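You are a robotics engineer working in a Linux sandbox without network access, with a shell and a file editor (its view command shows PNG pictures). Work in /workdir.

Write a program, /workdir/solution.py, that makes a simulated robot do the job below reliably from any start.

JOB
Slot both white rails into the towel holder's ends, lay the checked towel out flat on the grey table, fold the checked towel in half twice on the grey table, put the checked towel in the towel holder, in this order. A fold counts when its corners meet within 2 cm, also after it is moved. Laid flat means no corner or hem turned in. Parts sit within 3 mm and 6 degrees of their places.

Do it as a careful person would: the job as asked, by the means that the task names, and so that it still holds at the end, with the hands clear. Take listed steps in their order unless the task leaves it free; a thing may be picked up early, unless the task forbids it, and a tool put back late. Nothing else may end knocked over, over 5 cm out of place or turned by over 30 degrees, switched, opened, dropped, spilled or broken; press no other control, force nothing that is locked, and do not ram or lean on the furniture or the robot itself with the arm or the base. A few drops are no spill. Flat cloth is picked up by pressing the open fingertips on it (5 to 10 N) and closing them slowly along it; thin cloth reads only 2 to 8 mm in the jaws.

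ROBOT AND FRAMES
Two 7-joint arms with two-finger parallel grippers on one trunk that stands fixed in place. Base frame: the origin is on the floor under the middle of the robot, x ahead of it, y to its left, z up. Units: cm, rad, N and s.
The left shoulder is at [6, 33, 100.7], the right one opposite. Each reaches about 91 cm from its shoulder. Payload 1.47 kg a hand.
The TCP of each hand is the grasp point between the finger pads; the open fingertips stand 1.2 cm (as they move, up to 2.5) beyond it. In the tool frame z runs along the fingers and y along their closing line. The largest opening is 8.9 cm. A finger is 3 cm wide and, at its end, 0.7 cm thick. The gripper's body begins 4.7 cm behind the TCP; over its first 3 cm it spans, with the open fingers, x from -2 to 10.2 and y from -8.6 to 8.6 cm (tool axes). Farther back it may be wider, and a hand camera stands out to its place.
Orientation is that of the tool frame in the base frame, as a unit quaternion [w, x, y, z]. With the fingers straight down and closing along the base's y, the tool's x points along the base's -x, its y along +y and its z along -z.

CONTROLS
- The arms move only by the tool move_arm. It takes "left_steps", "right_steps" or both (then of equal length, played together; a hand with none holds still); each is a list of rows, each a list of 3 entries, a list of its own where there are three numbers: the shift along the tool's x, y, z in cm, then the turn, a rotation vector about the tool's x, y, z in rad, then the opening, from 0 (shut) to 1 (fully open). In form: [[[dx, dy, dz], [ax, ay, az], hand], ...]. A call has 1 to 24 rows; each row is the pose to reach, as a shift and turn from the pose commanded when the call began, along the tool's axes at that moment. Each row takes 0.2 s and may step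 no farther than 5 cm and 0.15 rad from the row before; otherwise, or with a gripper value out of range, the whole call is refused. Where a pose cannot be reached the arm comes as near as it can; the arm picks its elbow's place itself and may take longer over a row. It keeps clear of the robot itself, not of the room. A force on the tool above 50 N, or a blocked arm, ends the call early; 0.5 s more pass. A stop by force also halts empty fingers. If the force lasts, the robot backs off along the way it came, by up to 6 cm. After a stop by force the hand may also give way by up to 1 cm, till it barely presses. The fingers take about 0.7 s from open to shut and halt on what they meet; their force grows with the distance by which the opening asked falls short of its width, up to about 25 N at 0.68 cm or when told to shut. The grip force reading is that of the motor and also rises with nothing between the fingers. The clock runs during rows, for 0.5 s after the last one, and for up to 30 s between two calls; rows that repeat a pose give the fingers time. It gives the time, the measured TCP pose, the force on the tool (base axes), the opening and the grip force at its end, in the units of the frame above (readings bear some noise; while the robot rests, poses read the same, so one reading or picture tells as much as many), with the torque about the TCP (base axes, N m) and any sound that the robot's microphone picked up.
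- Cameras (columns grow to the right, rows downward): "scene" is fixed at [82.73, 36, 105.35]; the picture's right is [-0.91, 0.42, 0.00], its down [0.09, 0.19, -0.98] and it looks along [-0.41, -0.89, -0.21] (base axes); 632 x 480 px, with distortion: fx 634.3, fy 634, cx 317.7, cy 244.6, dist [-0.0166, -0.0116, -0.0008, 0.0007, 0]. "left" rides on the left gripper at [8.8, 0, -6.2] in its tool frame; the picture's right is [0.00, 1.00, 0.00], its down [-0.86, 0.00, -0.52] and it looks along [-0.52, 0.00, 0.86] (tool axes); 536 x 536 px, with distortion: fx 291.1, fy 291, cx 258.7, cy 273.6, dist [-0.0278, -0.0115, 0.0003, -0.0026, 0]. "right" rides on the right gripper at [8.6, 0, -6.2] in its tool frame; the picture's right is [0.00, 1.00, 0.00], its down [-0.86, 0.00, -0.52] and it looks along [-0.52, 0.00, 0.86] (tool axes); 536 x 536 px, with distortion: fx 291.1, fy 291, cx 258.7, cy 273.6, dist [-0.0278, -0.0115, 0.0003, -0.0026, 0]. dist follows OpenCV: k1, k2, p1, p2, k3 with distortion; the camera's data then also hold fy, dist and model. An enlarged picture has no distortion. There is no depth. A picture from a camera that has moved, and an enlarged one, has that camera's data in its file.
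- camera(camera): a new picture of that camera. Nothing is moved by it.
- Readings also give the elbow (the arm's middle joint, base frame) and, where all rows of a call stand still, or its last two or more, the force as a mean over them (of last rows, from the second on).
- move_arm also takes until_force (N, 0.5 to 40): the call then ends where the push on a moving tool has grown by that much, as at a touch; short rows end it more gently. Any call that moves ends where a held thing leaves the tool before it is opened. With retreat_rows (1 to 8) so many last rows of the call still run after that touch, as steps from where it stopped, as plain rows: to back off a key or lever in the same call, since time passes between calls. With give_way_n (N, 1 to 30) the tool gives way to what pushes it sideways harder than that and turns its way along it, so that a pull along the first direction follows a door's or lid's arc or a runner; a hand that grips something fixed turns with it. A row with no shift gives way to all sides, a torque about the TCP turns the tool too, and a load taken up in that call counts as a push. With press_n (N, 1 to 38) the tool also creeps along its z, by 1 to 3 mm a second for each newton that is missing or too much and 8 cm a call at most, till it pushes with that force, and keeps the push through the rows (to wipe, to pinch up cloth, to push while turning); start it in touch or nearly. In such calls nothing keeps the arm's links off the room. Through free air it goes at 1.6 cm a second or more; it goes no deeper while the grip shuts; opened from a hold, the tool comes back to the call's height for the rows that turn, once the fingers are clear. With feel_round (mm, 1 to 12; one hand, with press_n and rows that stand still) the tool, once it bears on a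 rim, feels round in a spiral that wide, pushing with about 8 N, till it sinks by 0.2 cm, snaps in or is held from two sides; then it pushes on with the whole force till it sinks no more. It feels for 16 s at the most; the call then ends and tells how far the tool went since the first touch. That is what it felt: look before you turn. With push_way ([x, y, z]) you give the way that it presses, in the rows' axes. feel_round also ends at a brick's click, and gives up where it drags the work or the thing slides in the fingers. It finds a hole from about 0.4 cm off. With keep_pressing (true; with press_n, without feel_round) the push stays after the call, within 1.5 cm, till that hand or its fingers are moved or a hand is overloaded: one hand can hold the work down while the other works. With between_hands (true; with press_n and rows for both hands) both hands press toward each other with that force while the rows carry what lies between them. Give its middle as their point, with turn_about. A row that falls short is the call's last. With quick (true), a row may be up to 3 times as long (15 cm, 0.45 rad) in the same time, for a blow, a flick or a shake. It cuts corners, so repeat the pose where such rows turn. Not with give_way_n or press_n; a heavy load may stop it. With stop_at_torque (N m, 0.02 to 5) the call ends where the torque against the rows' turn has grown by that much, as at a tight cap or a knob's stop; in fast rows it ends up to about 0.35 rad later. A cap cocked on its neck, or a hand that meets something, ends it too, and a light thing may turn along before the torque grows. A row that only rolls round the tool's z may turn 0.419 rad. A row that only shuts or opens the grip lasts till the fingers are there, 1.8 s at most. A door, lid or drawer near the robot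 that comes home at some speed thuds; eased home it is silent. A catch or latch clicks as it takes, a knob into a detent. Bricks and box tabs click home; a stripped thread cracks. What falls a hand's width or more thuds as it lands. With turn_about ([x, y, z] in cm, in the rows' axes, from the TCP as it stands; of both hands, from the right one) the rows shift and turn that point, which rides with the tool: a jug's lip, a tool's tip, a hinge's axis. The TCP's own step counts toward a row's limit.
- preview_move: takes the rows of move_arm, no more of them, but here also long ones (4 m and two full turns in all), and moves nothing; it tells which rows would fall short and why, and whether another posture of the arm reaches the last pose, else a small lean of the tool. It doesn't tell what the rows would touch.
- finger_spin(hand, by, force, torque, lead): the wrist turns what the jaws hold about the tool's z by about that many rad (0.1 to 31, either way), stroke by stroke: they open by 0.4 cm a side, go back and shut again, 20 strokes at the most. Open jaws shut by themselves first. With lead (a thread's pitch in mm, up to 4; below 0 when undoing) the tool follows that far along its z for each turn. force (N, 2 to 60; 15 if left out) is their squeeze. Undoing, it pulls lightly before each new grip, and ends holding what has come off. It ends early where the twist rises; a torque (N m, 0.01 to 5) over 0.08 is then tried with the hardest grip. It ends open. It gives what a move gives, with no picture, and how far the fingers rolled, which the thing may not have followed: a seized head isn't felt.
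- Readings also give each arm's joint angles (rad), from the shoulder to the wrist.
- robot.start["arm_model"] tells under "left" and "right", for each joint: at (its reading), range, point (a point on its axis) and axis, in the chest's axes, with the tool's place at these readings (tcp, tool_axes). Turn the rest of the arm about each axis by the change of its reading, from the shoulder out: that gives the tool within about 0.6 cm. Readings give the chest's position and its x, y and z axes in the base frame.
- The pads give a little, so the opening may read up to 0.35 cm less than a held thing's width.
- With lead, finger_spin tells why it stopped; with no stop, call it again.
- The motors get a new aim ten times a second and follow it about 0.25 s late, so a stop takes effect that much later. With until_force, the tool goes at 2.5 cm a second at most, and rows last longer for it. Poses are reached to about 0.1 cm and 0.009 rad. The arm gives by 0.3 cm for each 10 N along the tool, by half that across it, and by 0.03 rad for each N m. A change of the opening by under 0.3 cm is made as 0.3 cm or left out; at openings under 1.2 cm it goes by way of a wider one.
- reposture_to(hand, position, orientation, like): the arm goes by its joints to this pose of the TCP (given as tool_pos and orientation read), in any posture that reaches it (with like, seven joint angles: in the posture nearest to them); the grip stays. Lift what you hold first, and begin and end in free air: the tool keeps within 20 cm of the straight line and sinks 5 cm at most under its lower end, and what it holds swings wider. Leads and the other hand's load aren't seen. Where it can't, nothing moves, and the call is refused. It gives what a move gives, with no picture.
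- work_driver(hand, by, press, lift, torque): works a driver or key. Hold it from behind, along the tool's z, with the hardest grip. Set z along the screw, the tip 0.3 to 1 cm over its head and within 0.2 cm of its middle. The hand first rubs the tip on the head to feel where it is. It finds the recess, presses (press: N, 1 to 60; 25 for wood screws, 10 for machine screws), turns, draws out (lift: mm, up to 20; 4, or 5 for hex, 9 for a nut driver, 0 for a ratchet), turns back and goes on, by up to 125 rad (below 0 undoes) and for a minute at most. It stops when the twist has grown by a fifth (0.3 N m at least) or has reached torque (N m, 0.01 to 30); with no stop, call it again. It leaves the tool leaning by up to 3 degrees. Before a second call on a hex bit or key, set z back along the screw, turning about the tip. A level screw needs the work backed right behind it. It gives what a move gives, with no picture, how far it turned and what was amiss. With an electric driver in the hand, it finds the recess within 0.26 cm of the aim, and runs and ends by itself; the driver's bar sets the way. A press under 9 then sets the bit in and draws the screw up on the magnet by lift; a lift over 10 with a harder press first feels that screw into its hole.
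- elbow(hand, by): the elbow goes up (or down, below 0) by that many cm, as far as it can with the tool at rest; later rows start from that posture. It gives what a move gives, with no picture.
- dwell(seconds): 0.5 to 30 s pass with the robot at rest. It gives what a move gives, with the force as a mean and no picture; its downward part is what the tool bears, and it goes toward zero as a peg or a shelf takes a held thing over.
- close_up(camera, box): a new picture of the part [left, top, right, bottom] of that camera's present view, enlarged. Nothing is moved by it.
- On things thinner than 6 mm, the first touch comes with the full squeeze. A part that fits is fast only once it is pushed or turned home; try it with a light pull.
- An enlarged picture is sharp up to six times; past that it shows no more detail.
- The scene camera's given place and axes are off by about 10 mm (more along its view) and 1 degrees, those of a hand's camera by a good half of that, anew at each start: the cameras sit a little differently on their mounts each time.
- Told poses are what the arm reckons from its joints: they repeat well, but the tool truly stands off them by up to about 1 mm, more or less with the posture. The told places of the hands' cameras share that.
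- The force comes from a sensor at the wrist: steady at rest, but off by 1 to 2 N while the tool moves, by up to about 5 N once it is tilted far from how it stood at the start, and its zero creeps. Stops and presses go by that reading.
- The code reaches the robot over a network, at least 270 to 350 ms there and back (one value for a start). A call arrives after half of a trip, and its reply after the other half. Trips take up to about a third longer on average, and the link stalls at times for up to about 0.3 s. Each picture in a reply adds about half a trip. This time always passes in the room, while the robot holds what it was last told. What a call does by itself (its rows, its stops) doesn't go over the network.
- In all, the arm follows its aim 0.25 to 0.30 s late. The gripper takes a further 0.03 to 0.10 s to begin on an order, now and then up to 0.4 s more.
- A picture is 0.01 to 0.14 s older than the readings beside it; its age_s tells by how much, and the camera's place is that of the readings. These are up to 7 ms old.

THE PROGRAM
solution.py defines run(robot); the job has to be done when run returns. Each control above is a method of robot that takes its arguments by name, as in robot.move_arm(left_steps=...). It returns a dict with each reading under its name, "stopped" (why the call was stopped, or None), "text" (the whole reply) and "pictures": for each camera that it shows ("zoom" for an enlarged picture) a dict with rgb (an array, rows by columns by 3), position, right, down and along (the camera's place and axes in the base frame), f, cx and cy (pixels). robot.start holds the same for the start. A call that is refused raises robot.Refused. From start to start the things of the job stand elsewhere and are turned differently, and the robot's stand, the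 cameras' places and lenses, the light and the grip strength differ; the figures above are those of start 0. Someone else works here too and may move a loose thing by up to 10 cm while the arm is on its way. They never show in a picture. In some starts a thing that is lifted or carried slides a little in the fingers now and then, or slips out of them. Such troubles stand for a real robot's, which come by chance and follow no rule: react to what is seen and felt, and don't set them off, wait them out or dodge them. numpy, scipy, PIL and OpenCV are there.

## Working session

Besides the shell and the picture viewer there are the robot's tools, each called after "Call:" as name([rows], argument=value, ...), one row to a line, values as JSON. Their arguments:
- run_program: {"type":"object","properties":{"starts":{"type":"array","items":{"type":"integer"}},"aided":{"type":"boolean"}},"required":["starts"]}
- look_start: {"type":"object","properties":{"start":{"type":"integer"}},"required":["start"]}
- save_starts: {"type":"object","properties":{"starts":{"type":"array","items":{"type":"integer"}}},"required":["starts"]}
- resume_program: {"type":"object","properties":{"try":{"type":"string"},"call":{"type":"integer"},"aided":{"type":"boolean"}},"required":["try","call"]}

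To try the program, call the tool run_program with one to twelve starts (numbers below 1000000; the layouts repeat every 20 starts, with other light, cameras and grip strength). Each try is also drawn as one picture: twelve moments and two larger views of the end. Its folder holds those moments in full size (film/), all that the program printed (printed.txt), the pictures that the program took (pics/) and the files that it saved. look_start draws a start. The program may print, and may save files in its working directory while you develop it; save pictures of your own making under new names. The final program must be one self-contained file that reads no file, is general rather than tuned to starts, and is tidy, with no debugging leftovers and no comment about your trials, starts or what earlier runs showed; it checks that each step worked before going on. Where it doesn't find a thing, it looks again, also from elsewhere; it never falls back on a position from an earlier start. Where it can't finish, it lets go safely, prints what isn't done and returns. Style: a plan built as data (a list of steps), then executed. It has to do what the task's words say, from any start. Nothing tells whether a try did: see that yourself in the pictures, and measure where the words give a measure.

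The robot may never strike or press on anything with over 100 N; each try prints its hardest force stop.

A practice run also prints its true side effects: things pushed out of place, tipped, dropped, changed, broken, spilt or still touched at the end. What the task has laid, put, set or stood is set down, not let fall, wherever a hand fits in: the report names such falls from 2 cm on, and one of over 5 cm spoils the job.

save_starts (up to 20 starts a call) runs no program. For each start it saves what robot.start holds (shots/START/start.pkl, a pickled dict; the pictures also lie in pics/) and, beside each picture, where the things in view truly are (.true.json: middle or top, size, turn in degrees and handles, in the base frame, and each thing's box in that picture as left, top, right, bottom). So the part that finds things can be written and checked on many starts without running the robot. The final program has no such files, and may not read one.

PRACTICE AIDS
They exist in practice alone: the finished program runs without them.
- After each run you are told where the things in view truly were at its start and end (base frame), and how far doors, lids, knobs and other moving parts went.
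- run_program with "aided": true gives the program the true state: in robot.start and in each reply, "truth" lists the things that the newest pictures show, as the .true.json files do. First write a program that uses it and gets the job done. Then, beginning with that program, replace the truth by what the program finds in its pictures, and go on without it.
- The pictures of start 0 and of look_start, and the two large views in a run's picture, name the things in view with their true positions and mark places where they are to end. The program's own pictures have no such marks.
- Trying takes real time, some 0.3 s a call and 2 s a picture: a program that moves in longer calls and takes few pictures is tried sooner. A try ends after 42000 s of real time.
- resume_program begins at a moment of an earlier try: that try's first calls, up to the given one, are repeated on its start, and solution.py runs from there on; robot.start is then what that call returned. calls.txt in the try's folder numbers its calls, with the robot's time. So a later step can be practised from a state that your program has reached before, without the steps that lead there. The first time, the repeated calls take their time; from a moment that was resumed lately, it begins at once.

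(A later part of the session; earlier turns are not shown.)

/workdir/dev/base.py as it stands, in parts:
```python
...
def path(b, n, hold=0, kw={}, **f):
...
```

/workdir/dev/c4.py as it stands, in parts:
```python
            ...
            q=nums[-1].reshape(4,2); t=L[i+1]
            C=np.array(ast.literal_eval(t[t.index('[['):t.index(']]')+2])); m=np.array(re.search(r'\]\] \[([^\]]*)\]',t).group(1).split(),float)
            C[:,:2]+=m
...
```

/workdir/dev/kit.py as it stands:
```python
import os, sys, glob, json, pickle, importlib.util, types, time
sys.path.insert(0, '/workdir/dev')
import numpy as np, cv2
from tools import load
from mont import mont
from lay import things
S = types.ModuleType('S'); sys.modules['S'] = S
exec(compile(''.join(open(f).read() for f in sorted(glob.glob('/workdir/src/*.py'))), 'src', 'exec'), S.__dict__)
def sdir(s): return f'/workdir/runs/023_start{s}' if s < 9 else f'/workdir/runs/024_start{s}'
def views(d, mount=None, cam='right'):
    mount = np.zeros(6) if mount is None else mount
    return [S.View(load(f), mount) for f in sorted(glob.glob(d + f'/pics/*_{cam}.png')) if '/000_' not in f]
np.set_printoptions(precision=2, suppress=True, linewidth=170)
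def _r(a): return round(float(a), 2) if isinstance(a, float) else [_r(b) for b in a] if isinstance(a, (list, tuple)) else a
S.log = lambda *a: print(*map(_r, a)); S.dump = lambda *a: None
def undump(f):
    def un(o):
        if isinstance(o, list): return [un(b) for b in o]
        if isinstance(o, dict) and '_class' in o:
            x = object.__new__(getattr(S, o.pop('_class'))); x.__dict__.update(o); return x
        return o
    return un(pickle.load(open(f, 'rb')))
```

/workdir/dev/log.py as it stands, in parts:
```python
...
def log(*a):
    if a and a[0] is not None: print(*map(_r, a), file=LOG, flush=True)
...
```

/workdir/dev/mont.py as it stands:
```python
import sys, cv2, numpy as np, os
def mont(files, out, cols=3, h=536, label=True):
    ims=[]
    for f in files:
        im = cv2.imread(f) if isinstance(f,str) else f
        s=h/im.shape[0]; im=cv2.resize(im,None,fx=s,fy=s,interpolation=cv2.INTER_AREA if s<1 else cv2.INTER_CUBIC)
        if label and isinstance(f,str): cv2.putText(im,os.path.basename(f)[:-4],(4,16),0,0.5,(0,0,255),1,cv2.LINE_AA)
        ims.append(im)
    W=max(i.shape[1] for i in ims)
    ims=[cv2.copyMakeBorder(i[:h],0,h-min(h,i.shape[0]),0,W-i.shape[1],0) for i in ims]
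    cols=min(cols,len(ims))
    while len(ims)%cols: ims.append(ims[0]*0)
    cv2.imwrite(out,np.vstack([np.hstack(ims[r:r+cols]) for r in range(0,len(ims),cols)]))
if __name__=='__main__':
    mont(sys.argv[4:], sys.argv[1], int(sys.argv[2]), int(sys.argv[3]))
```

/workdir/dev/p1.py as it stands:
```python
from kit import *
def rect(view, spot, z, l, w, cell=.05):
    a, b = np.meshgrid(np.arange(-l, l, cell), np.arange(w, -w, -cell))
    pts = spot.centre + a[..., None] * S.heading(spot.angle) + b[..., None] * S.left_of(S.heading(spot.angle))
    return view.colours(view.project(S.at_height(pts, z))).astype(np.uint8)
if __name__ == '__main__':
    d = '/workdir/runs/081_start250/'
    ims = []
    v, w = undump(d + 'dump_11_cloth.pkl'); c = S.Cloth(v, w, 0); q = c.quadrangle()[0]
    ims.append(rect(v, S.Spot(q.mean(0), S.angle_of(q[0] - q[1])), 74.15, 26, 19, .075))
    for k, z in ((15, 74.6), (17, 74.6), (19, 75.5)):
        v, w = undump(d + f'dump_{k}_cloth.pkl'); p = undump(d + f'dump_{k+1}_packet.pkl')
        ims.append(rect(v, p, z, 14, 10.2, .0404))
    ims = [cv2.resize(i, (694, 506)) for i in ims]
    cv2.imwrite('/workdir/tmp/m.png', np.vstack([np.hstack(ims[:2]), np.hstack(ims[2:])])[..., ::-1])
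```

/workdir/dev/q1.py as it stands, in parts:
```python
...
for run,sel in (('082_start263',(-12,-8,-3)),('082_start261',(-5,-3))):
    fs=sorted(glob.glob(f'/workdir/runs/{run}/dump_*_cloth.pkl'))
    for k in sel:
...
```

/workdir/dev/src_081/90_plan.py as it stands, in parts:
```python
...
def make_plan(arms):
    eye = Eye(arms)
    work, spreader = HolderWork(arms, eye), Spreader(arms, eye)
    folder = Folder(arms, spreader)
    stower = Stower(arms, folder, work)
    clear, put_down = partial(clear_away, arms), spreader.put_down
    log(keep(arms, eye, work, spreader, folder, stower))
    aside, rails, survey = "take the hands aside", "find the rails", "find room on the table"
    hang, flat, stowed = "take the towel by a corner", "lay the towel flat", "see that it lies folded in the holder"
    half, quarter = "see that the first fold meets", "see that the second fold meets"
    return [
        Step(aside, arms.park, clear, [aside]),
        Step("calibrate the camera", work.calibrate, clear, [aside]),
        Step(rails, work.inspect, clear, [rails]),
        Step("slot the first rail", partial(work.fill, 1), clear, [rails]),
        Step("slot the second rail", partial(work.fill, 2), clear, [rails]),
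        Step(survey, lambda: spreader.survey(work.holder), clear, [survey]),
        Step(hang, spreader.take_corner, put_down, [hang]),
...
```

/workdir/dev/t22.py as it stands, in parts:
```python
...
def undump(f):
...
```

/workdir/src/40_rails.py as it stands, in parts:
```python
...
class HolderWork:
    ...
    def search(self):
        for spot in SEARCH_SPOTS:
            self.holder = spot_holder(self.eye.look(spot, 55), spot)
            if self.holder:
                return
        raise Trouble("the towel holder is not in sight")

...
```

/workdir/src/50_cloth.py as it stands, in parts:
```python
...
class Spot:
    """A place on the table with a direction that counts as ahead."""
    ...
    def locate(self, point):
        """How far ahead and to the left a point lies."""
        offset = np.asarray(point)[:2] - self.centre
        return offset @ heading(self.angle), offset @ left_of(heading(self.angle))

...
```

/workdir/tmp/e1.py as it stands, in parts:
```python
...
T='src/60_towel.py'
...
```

```bash
cd /workdir; for s in 260 261 262 263 264 265 266 267 268 272 273 274; do echo == $s; grep -E "STEP|taut|grip|^pinch|tail|flaps|TROUBLE" runs/082_start$s/log.txt | sed -n '/STEP take the towel by a corner/,$p' | sed '/STEP lay the towel flat/,$d' | python3 -c "
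import sys,re
out=[]
for l in sys.stdin:
    w=l.split()
    if l.startswith('STEP take the towel'): out.append('\n  @'+w[-1])
    elif l.startswith('taut'): out.append('T'+w[1])
    elif l.startswith('grip'): out.append(w[1][0].upper()+'c'+w[2])
    elif l.startswith('pinch'): out.append('('+','.join(re.findall(r'\]\)?,? (\d\.\d+)',l))+')')
    elif l.startswith('tail'): out.append('tail f'+w[-2]+' d'+w[-1])
    elif l.startswith('flaps'): out.append('flaps')
    elif l.startswith('TROUBLE'): out.append('!'+l[8:60].strip())
print(' '.join(out))"; done
```

```text
== 260

  @132.2 Lc1.95 (0.39) tail f1.82 d34.39 Rc3.93 (0.09) tail f1.76 d33.58 Rc6.3 (0.51) T50.75 flaps Rc1.01 (0.39) T27.81
== 261

  @215.0 Lc1.92 (0.36) tail f1.12 d32.95 Rc2.58 (0.36) T50.96 flaps Rc0.95 (0.2) T25.55
== 262

  @125.8 Lc1.96 (0.34) tail f0.32 d32.9 Rc0.93 (0.23) T52.03 flaps Rc1.08 (0.3) T27.12
== 263

  @199.8 Lc1.99 (0.24) tail f0.7 d33.53 Rc1.62 (0.12) tail f0.65 d33.8 Rc2.68 (0.32) T51.83 flaps Rc2.32 (0.32) T24.34
== 264

  @124.5 Lc2.06 (0.32) tail f1.34 d33.93 Rc3.01 (0.24) T51.53 flaps Rc4.77 (0.0) flaps Rc7.18 (0.24) T22.7 !Trouble('the corners in hand do not end one hem') 
  @293.9 Lc1.13 (0.24) tail f2.83 d29.5 Rc5.99 (0.2) T51.72 flaps Rc3.64 (0.0) flaps Rc5.39 (0.24) T22.15 !Trouble('the corners in hand do not end one hem') 
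  @459.0 Lc0.88 (0.24) tail f0.86 d34.64 Rc1.97 (0.24) T51.94 flaps !Trouble('no corner lies next to the held one')
== 265

  @135.5 Lc1.84 (0.44) tail f1.87 d31.64 Rc4.16 (0.73) tail f3.99 d34.43 Rc12.15 (0.44) T50.07 flaps !Trouble('no corner lies next to the held one') 
  @280.6 Lc1.65 (0.21) tail f1.85 d25.6 Rc4.09 (0.0) tail f1.94 d27.1 Rc6.66 (0.36) T49.63 flaps Rc4.1 (0.39) T27.15
== 266

  @162.4 Lc1.94 (0.26) tail f1.5 d36.75 Rc3.32 (0.0) tail f1.68 d36.68 Rc6.48 (0.45) T50.48 flaps Rc1.43 (0.19) T27.65
== 267

  @137.5 Lc1.89 (0.54) tail f1.63 d40.44 Rc3.61 (0.17) T51.97 flaps Rc0.94 (0.48) T25.99
== 268

  @133.6 Lc1.77 (0.36) tail f1.05 d35.91 Rc2.21 (0.48) T51.86 flaps Rc0.98 (0.0) flaps Rc2.03 (0.28) T21.74 !Trouble('the corners in hand do not end one hem') 
  @329.5 Lc1.17 (0.28) tail f0.25 d33.59 Rc0.78 (0.32) T51.9 flaps Rc1.84 (0.32) T25.22
== 272

  @126.4 Lc1.97 (0.24) tail f1.82 d35.56 Rc3.75 (0.79) tail f2.35 d35.19 Rc7.04 (0.2) T49.14 flaps !Trouble('no corner lies next to the held one') 
  @283.5 Lc1.54 (0.64) tail f0.38 d26.97 Rc0.88 (0.15) tail f0.61 d27.25 Rc2.7 (0.0) tail f0.33 d27.13 Rc6.76 (0.33) T48.46 flaps Rc1.22 (0.2) T28.85
== 273

  @125.7 Lc1.91 (0.5) tail f0.41 d29.14 Rc1.04 (0.68) tail f0.49 d29.15 Rc2.58 (0.32) T51.87 flaps !Trouble('no corner lies next to the held one') 
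  @284.9 Lc1.29 (0.0) Lc4.75 (0.11) !Slipped('stopped in row 19 (left hand): the held thi 
  @353.6 Lc3.5 (0.29) tail f0.36 d30.75 Rc0.84 (0.25) T51.98 flaps Rc1.2 (0.43) T27.62
== 274

  @126.9 Lc2.02 (0.4) tail f0.91 d36.03 Rc2.14 (0.29) T52.02 flaps Rc0.89 (0.29) T21.93 !Trouble('the corners in hand do not end one hem') 
  @289.1 Lc1.36 (0.23) tail f3.28 d34.71 Rc6.73 (0.36) T51.96 flaps Rc1.18 (0.0) flaps Rc2.73 (0.29) T23.25 !Trouble('the corners in hand do not end one hem') 
  @462.0 Lc1.57 (0.52) tail f1.66 d32.19 Rc3.77 (0.29) T51.92 flaps Rc2.57 (0.29) T27.89
```

```bash
cd /workdir; cat > dev/u5.py <<'E'
import glob,re,sys,numpy as np
rows=[]
for d in sorted(sum([glob.glob(f'/workdir/runs/{a}*') for a in sys.argv[1:]],[])):
    L=open(d+'/log.txt').read().splitlines(); T=[]; want=False; g=[]
    for i,l in enumerate(L):
        if l.startswith('STEP take the towel'): T=[]; g=[]
        if l.startswith('grip'): g.append(l.split()[1][0]+l.split()[2])
        if l.startswith('taut'): T.append(float(l.split()[1]))
        if l.startswith('STEP lay it down'): want=True
        if want and l.startswith('flat?'):
            want=False; t=L[i-1]
            nxt=next((x for x in L[i+1:i+8] if x.startswith(('relay','TROUBLE'))),'')
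            p=re.search(r'\] ([\d.]+) ([\d.]+) pairs (.*)',t)
            rows.append((T[-1],d[-12:],T,g[-2:],p.groups() if p else '',re.findall(r'\[([^\]]*)\]',l)[1],nxt[nxt.find('{'):][:32] if 'relay' in nxt else nxt[:50]))
for r in sorted(rows): print(*r[1:])
E
python3 dev/u5.py 059 078 081 082
```

```text
059_start214 [51.93, 21.77] ['r2.81', 'r1.01'] ('0.76', '77.9', '[27.9 27.2 33.3 26.  42.7 37.8]') 0.46, 0.04, 1.57, 0.27 {'left': 1.7, 'right': 1.7} -11.
078_start228 [51.75, 21.87] ['r1.07', 'r2.1'] ('0.6', '79.5', '[21.1 21.5 33.3 25.8 39.7 32.3]') 0.08, 0.41, 1.08, 0.5 {'left': 1.7, 'right': 4.4} -12.
059_start209 [51.64, 22.16] ['r1.57', 'r3.97'] ('0.35', '78.7', '[15.4 23.1 13.3 27.7 33.  20.3]') 1.79, 1.47, 1.78, 15.6 TROUBLE Trouble("the towel's far hem does not lie 
059_start213 [51.84, 22.88] ['r2.55', 'r6.93'] ('0.28', '80.4', '[11.4 10.7 22.6 12.7 22.1 11.3]') 1.77, 1.85, 1.53, 2.07 TROUBLE Trouble("the towel's far hem does not lie 
078_start235 [50.47, 23.8] ['r6.13', 'r2.67'] ('0.62', '78.3', '[26.2 28.7 26.7 32.3 39.  41.3]') 0.79, 0.72, 0.52, 1.49 {'left': 1.7, 'right': 4.4} -13.
082_start263 [51.83, 24.34] ['r2.68', 'r2.32'] ('0.76', '78.3', '[31.3 29.1 31.8 26.3 45.3 38.1]') 1.51, 0.37, 1.76, 0.17 {'left': 4.4, 'right': 4.4} -9.0
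081_start247 [51.87, 24.77] ['r4.44', 'r0.99'] ('0.66', '77.1', '[23.8 20.7 33.2 25.4 39.3 33.7]') 1.35, 0.79, 0.23, 0.4 {'left': 1.7, 'right': 1.7} -9.8
059_start200 [51.41, 25.17] ['r4.04', 'r1.02'] ('0.71', '77.4', '[29.2 24.2 33.2 30.5 40.8 42.1]') 0.42, 0.13, 1.31, 0.06 {'left': 1.7, 'right': 1.7} -9.0
082_start268 [51.9, 25.22] ['r0.78', 'r1.84'] ('0.66', '77.3', '[23.  20.9 28.  33.3 40.1 34.9]') 0.67, 1.04, 0.56, 0.39 {'left': 1.7, 'right': 4.4} -11.
059_start207 [52.0, 25.25] ['r1.03', 'r0.93'] ('0.67', '77.4', '[24.5 23.5 32.  25.5 39.6 34.9]') 0.31, 0.13, 1.15, 0.2 {'left': 1.7, 'right': 1.7} -9.5
078_start238 [51.88, 25.35] ['r3.93', 'r1.02'] ('0.81', '77.4', '[33.7 31.9 33.  30.2 45.6 45.4]') 0.46, 0.92, 1.09, 0.28 {'left': 1.7, 'right': 1.7} -7.8
078_start239 [51.98, 25.45] ['r1.42', 'r1.42'] ('0.78', '77.4', '[30.3 26.2 29.6 26.  43.1 35.7]') 2.51, 0.09, 0.71, 0.68 {'left': 4.4, 'right': 1.7} -10.
078_start233 [51.76, 25.46] ['r1.02', 'r4.71'] ('0.64', '76.6', '[20.3 23.7 33.2 31.5 41.9 36. ]') 0.44, 0.22, 0.32, 0.07 {'left': 1.7, 'right': 1.7} -6.9
078_start220 [51.92, 25.5] ['r3.02', 'r4.64'] ('0.66', '78.2', '[26.8 24.7 33.1 28.5 42.2 37.7]') 0.51, 0.12, 1.16, 0.53 {'left': 1.7, 'right': 1.7} -9.4
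081_start250 [48.88, 25.53] ['r6.66', 'r0.92'] ('0.79', '77.4', '[30.9 29.3 33.2 29.8 43.9 43.1]') 0.5, 0.58, 0.91, 0.24 {'left': 1.7, 'right': 1.7} -8.6
082_start261 [50.96, 25.55] ['r2.58', 'r0.95'] ('0.73', '76.3', '[29.3 23.9 30.3 29.9 41.6 38.5]') 2.02, 0.92, 1.11, 0.17 {'left': 4.4, 'right': 1.7} -6.5
081_start242 [51.96, 25.61] ['r0.93', 'r1.1'] ('0.73', '76.9', '[26.7 27.1 33.1 31.4 42.2 41.8]') 0.32, 0.13, 0.13, 0.71 {'left': 1.7, 'right': 1.7} -8.8
059_start209 [51.14, 25.93] ['r5.0', 'r2.5'] ('0.52', '78.5', '[15.2 28.5 28.4 23.1 38.3 21.1]') 5.46, 0.98, 0.6, 1.62 TROUBLE Trouble("the towel's far hem does not lie 
082_start267 [51.97, 25.99] ['r3.61', 'r0.94'] ('0.66', '77.7', '[21.5 21.2 32.9 29.6 40.  35.5]') 0.46, 0.66, 0.32, 0.36 {'left': 1.7, 'right': 4.4} -8.6
078_start227 [51.78, 26.19] ['r3.27', 'r1.02'] ('0.68', '77.6', '[22.7 22.4 33.1 29.2 40.6 36. ]') 0.23, 0.41, 0.39, 0.34 {'left': 1.7, 'right': 1.7} -9.4
081_start246 [41.55, 26.26] ['r5.68', 'r9.67'] ('0.29', '78.9', '[22.9 23.5  9.7 23.7 33.1 17.4]') 4.12, 0.9, 0.77, 0.17 TROUBLE Trouble("the towel's far hem does not lie 
059_start207 [51.93, 26.42] ['r0.87', 'r1.31'] ('0.66', '77.4', '[23.9 24.4 30.  32.7 39.5 39.6]') 0.4, 0.35, 1.16, 0.11 {'left': 1.7, 'right': 1.7} -11.
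059_start203 [51.22, 26.72] ['r1.53', 'r2.15'] ('0.75', '77.3', '[27.6 32.4 28.  33.3 40.9 44.4]') 0.34, 0.69, 0.03, 0.77 {'left': 1.7, 'right': 1.7} -10.
081_start244 [51.82, 27.0] ['r6.3', 'r0.96'] ('0.79', '77.2', '[30.6 33.2 33.1 30.1 47.6 42. ]') 0.32, 0.07, 1.0, 0.52 {'left': 1.7, 'right': 1.7} -13.
082_start262 [52.03, 27.12] ['r0.93', 'r1.08'] ('0.68', '77.9', '[26.2 27.4 33.  31.4 43.7 40. ]') 0.36, 0.03, 0.64, 0.2 {'left': 1.7, 'right': 1.7} -9.6
082_start265 [49.63, 27.15] ['r6.66', 'r4.1'] ('0.57', '77.2', '[10.  21.7 28.9 33.6 30.  37.6]') 0.96, 0.39, 0.43, 1.3 {'left': 1.7, 'right': 1.7} -21.
059_start201 [51.7, 27.18] ['r0.74', 'r1.35'] ('0.65', '77.6', '[30.6 23.5 29.7 29.9 36.5 43.3]') 1.18, 0.26, 0.37, 0.56 TROUBLE Trouble("the towel's far hem does not lie 
082_start273 [51.98, 27.62] ['r0.84', 'r1.2'] ('0.63', '77.7', '[15.8 17.7 30.3 33.4 36.8 35.1]') 1.21, 1.25, 0.27, 0.21 {'left': 1.7, 'right': 1.7} -10.
082_start266 [50.48, 27.65] ['r6.48', 'r1.43'] ('0.8', '77.4', '[32.6 36.4 33.3 28.7 49.4 42.9]') 0.54, 0.03, 1.71, 0.6 {'left': 1.7, 'right': 1.7} -10.
082_start260 [50.75, 27.81] ['r6.3', 'r1.01'] ('0.7', '77.4', '[25.9 27.7 33.2 30.8 44.2 39. ]') 0.36, 0.53, 0.89, 0.55 {'left': 1.7, 'right': 1.7} -9.3
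081_start249 [52.0, 27.84] ['r3.26', 'r2.76'] ('0.64', '78.5', '[33.  26.8 23.2 28.1 43.7 33.6]') 1.59, 1.86, 0.26, 0.52 TROUBLE Trouble("the towel's far hem does not lie 
082_start272 [48.46, 28.85] ['r6.76', 'r1.22'] ('0.66', '78.4', '[25.8 24.6 28.1 32.8 40.4 38.5]') 0.33, 0.3, 1.06, 0.17 {'left': 1.7, 'right': 1.7} -15.
059_start206 [51.98, 28.93] ['r2.77', 'r1.32'] ('0.75', '75.9', '[29.9 28.4 33.2 31.6 44.6 42.5]') 0.39, 0.35, 0.03, 0.65 {'left': 1.7, 'right': 1.7} -8.4
059_start211 [51.67, 29.04] ['r5.6', 'r0.86'] ('0.63', '77.7', '[19.4 23.9 33.2 30.6 42.2 34.2]') 0.14, 0.22, 0.8, 0.1 {'left': 1.7, 'right': 1.7} -4.0
078_start229 [51.83, 29.44] ['r2.55', 'r1.31'] ('0.77', '76.9', '[32.  31.1 31.3 33.1 47.1 42.9]') 1.16, 0.38, 0.66, 0.42 {'left': 4.4, 'right': 1.7} -7.2
081_start253 [51.74, 29.47] ['r2.5', 'r0.91'] ('0.61', '77.4', '[18.6 22.1 33.  30.7 40.6 34.6]') 0.28, 0.21, 0.37, 0.25 {'left': 1.7, 'right': 1.7} -5.2
078_start223 [51.92, 29.5] ['r1.34', 'r1.25'] ('0.77', '76.7', '[30.4 30.3 33.3 31.9 45.7 43.2]') 0.28, 0.18, 0.15, 0.09 {'left': 1.7, 'right': 1.7} -8.0
078_start230 [51.89, 29.54] ['r3.09', 'r1.03'] ('0.74', '76.5', '[27.5 28.1 32.5 31.4 44.2 40.3]') 0.38, 0.11, 0.13, 0.22 {'left': 1.7, 'right': 1.7} -7.7
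081_start243 [51.97, 29.55] ['r2.57', 'r1.2'] ('0.79', '77.5', '[29.7 32.  33.4 31.6 46.8 42.7]') 0.25, 0.31, 0.72, 0.27 {'left': 1.7, 'right': 1.7} -8.0
078_start231 [51.84, 29.66] ['r1.63', 'r0.8'] ('0.63', '77.8', '[19.9 22.4 32.8 32.4 41.3 36.2]') 0.51, 0.32, 0.63, 0.18 {'left': 1.7, 'right': 1.7} -6.3
081_start249 [51.31, 29.83] ['r1.87', 'r1.3'] ('0.77', '76.6', '[32.7 30.5 29.8 32.3 47.3 41. ]') 2.08, 0.5, 0.62, 0.05 {'left': 4.4, 'right': 1.7} -7.1
059_start213 [51.93, 29.85] ['r1.23', 'r0.86'] ('0.56', '77.6', '[13.7 17.6 31.1 32.2 38.4 31.7]') 0.59, 0.46, 0.51, 1.26 {'left': 1.7, 'right': 1.7} -5.5
059_start209 [51.92, 29.87] ['r2.57', 'r3.83'] ('0.46', '77.8', '[26.  11.6 29.6 32.5 38.6 31.6]') 1.61, 0.43, 2.6, 1.29 TROUBLE Trouble("the towel's far hem does not lie 
078_start221 [51.84, 29.93] ['r3.95', 'r0.96'] ('0.74', '77.0', '[29.2 27.3 32.7 33.4 44.1 42.8]') 0.14, 0.86, 0.22, 0.36 {'left': 1.7, 'right': 1.7} -6.7
081_start240 [51.67, 29.93] ['r3.24', 'r0.9'] ('0.73', '77.0', '[25.6 26.5 33.3 32.  44.1 39.4]') 0.64, 0.05, 0.22, 0.34 {'left': 1.7, 'right': 1.7} -7.2
081_start245 [51.84, 30.15] ['r0.93', 'r2.4'] ('0.71', '77.4', '[25.6 25.7 32.5 33.6 42.7 40.9]') 0.46, 0.56, 0.17, 0.49 {'left': 1.7, 'right': 1.7} -7.0
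059_start202 [51.83, 30.18] ['r3.32', 'r1.36'] ('0.71', '76.4', '[26.8 25.3 32.9 32.9 43.1 40.8]') 0.61, 0.32, 0.41, 0.51 {'left': 1.7, 'right': 1.7} -7.7
```

```bash
cd /workdir/dev; cat > q2.py <<'E'
from p1 import *
import sys,re
from mont import mont
ims=[]
for run in sys.argv[1:]:
    d=f'/workdir/runs/{run}/'
    fs=sorted(glob.glob(d+'dump_*_cloth.pkl'))
    L=open(d+'log.txt').read().splitlines()
    # index of cloth dumps: each 'cloth'/'tail'/'flaps' line is one dump
    k=-1; picks=[]; last=None
    for i,l in enumerate(L):
        if l.startswith(('cloth','tail','flaps')): k+=1
        if l.startswith('flaps') and not picks:
            t=L[i-1]; picks.append((k,t))
        if l.startswith('flat?') and len(picks)==1: picks.append((k,L[i-1])); break
    for k,t in picks:
        C=np.array(eval(re.search(r'TRUTH (\[\[.*?\]\])',t).group(1))); m=np.array(re.search(r'\]\] \[([^\]]*)\]',t).group(1).split(),float)
        C[:,:2]+=m
        v,w=undump(fs[k])
        im=rect(v,S.Spot(C[1,:2],0),74.2,8,8,.05)[...,::-1].copy()
        cv2.circle(im,(160,160),3,(0,0,255),1)
        cv2.putText(im,f'{run[-3:]} {os.path.basename(fs[k])[5:7]} z{C[1,2]}',(4,16),0,.6,(0,0,255),2); ims.append(im)
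mont(ims,'/workdir/tmp/m.png',8,220)
E
python3 q2.py 082_start261 082_start263 078_start239 078_start229 081_start249 082_start260 082_start262 082_start266 082_start267 081_start243 081_start240 081_start250 081_start253 081_start242 081_start245 081_start247
```

```text
(no output)
```

View /workdir/tmp/m.png

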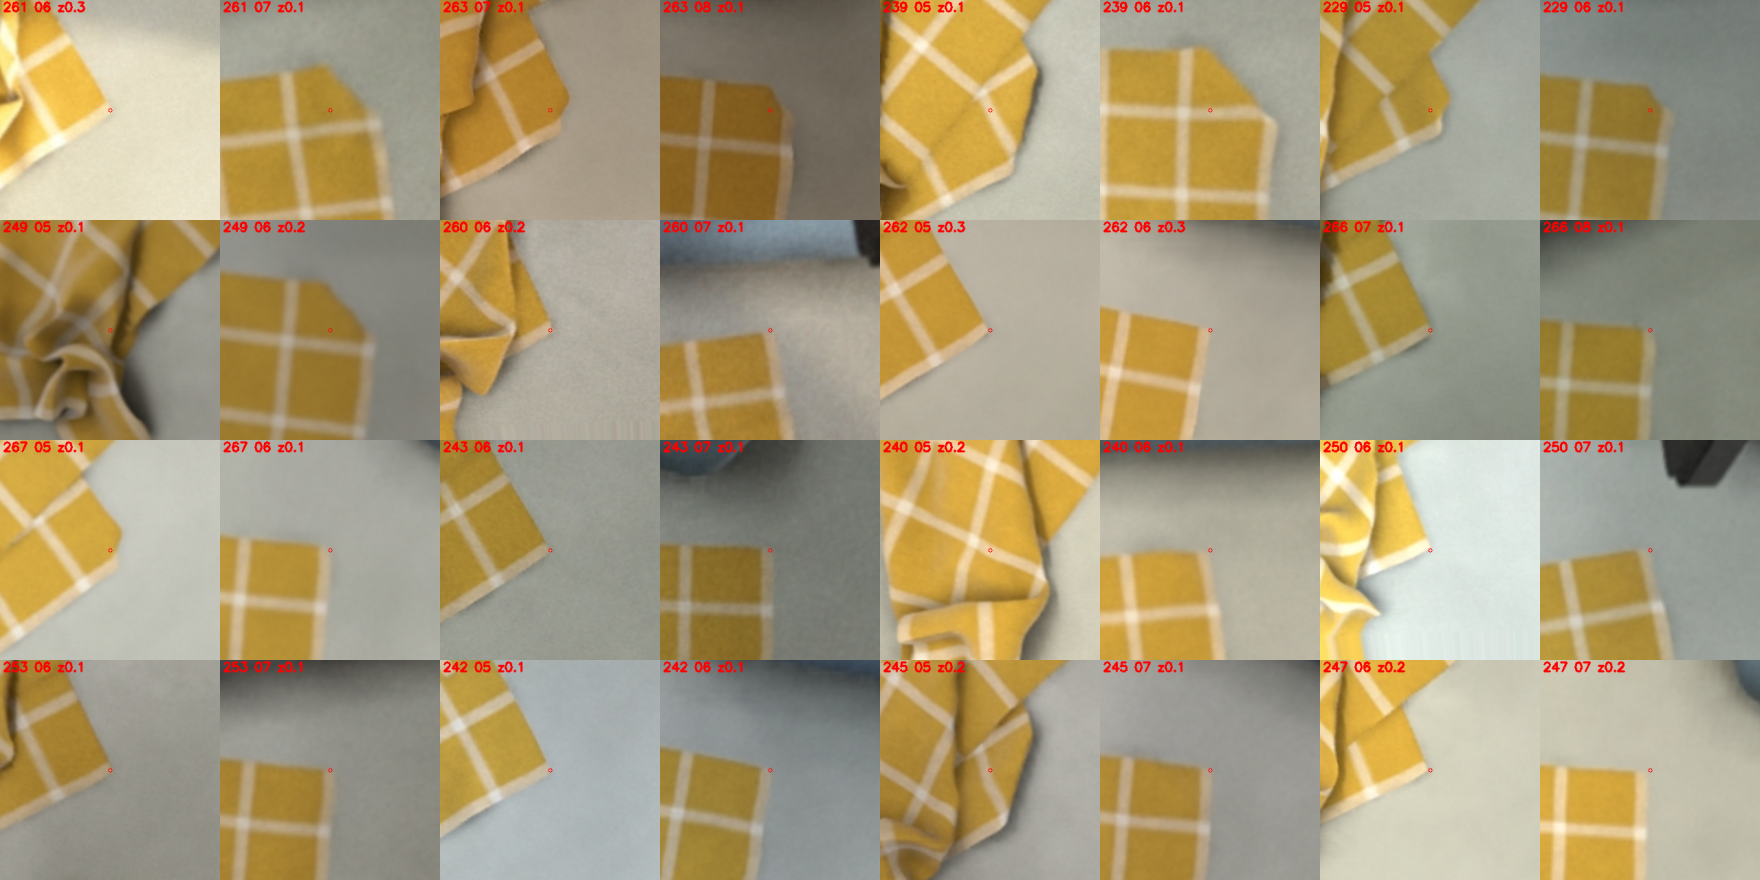

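```bash
cd /workdir/dev; cat > q3.py <<'E'
from p1 import *
import sys,re
from mont import mont
def samples(runs):
    out=[]
    for d in sorted(sum([glob.glob(f'/workdir/runs/{a}*') for a in runs],[])):
        L=open(d+'/log.txt').read().splitlines()
        ps=sorted(glob.glob(d+'/dump_*_packet.pkl')); k=0; step=''
        for i,l in enumerate(L):
            if l.startswith('STEP'): step=l
            if l.startswith('folded'):
                if k>=len(ps): break
                n=int(os.path.basename(ps[k])[5:7]); k+=1
                t=L[i+1]
                if 'TRUTH' not in t: continue
                C=np.array(eval(re.search(r'TRUTH (\[\[.*?\]\])',t).group(1))); m=np.array(re.search(r'\]\] \[([^\]]*)\]',t).group(1).split(),float)
                C[:,:2]+=m
                kind='half' if 'first fold' in step else 'stowed' if 'holder' in step and 'lies' in step else 'quarter'
                v,w=undump(d+f'/dump_{n-1:02d}_cloth.pkl'); p=undump(d+f'/dump_{n:02d}_packet.pkl')
                out.append((d[-12:-9]+'_'+d[-3:]+f'_{n}',kind,v,w,p,C))
    return out
if __name__=='__main__':
    ims=[]
    for name,kind,v,w,p,C in samples(sys.argv[1:]):
        if kind=='half': continue
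        z=(74.8 if kind=='stowed' else 74)+0.8
        im=rect(v,p,z,14,11,.06)[...,::-1].copy()
        order=np.argsort(-C[:,2])
        for j,k in enumerate(order):
            a,b=p.locate(C[k]); cv2.circle(im,(int((a+14)/.06),int((11-b)/.06)),3,[(0,0,255),(0,200,0),(255,200,0),(255,0,0)][j],-1)
        sp=max(np.linalg.norm(a-b) for a in C for b in C)
        cv2.putText(im,f'{name} {kind[0]} {sp:.1f}',(4,20),0,.7,(0,0,255),2); ims.append(im)
    print(len(ims))
    mont(ims,'/workdir/tmp/m.png',6,250)
E
python3 q3.py 078 081 082
```

```text
28
```

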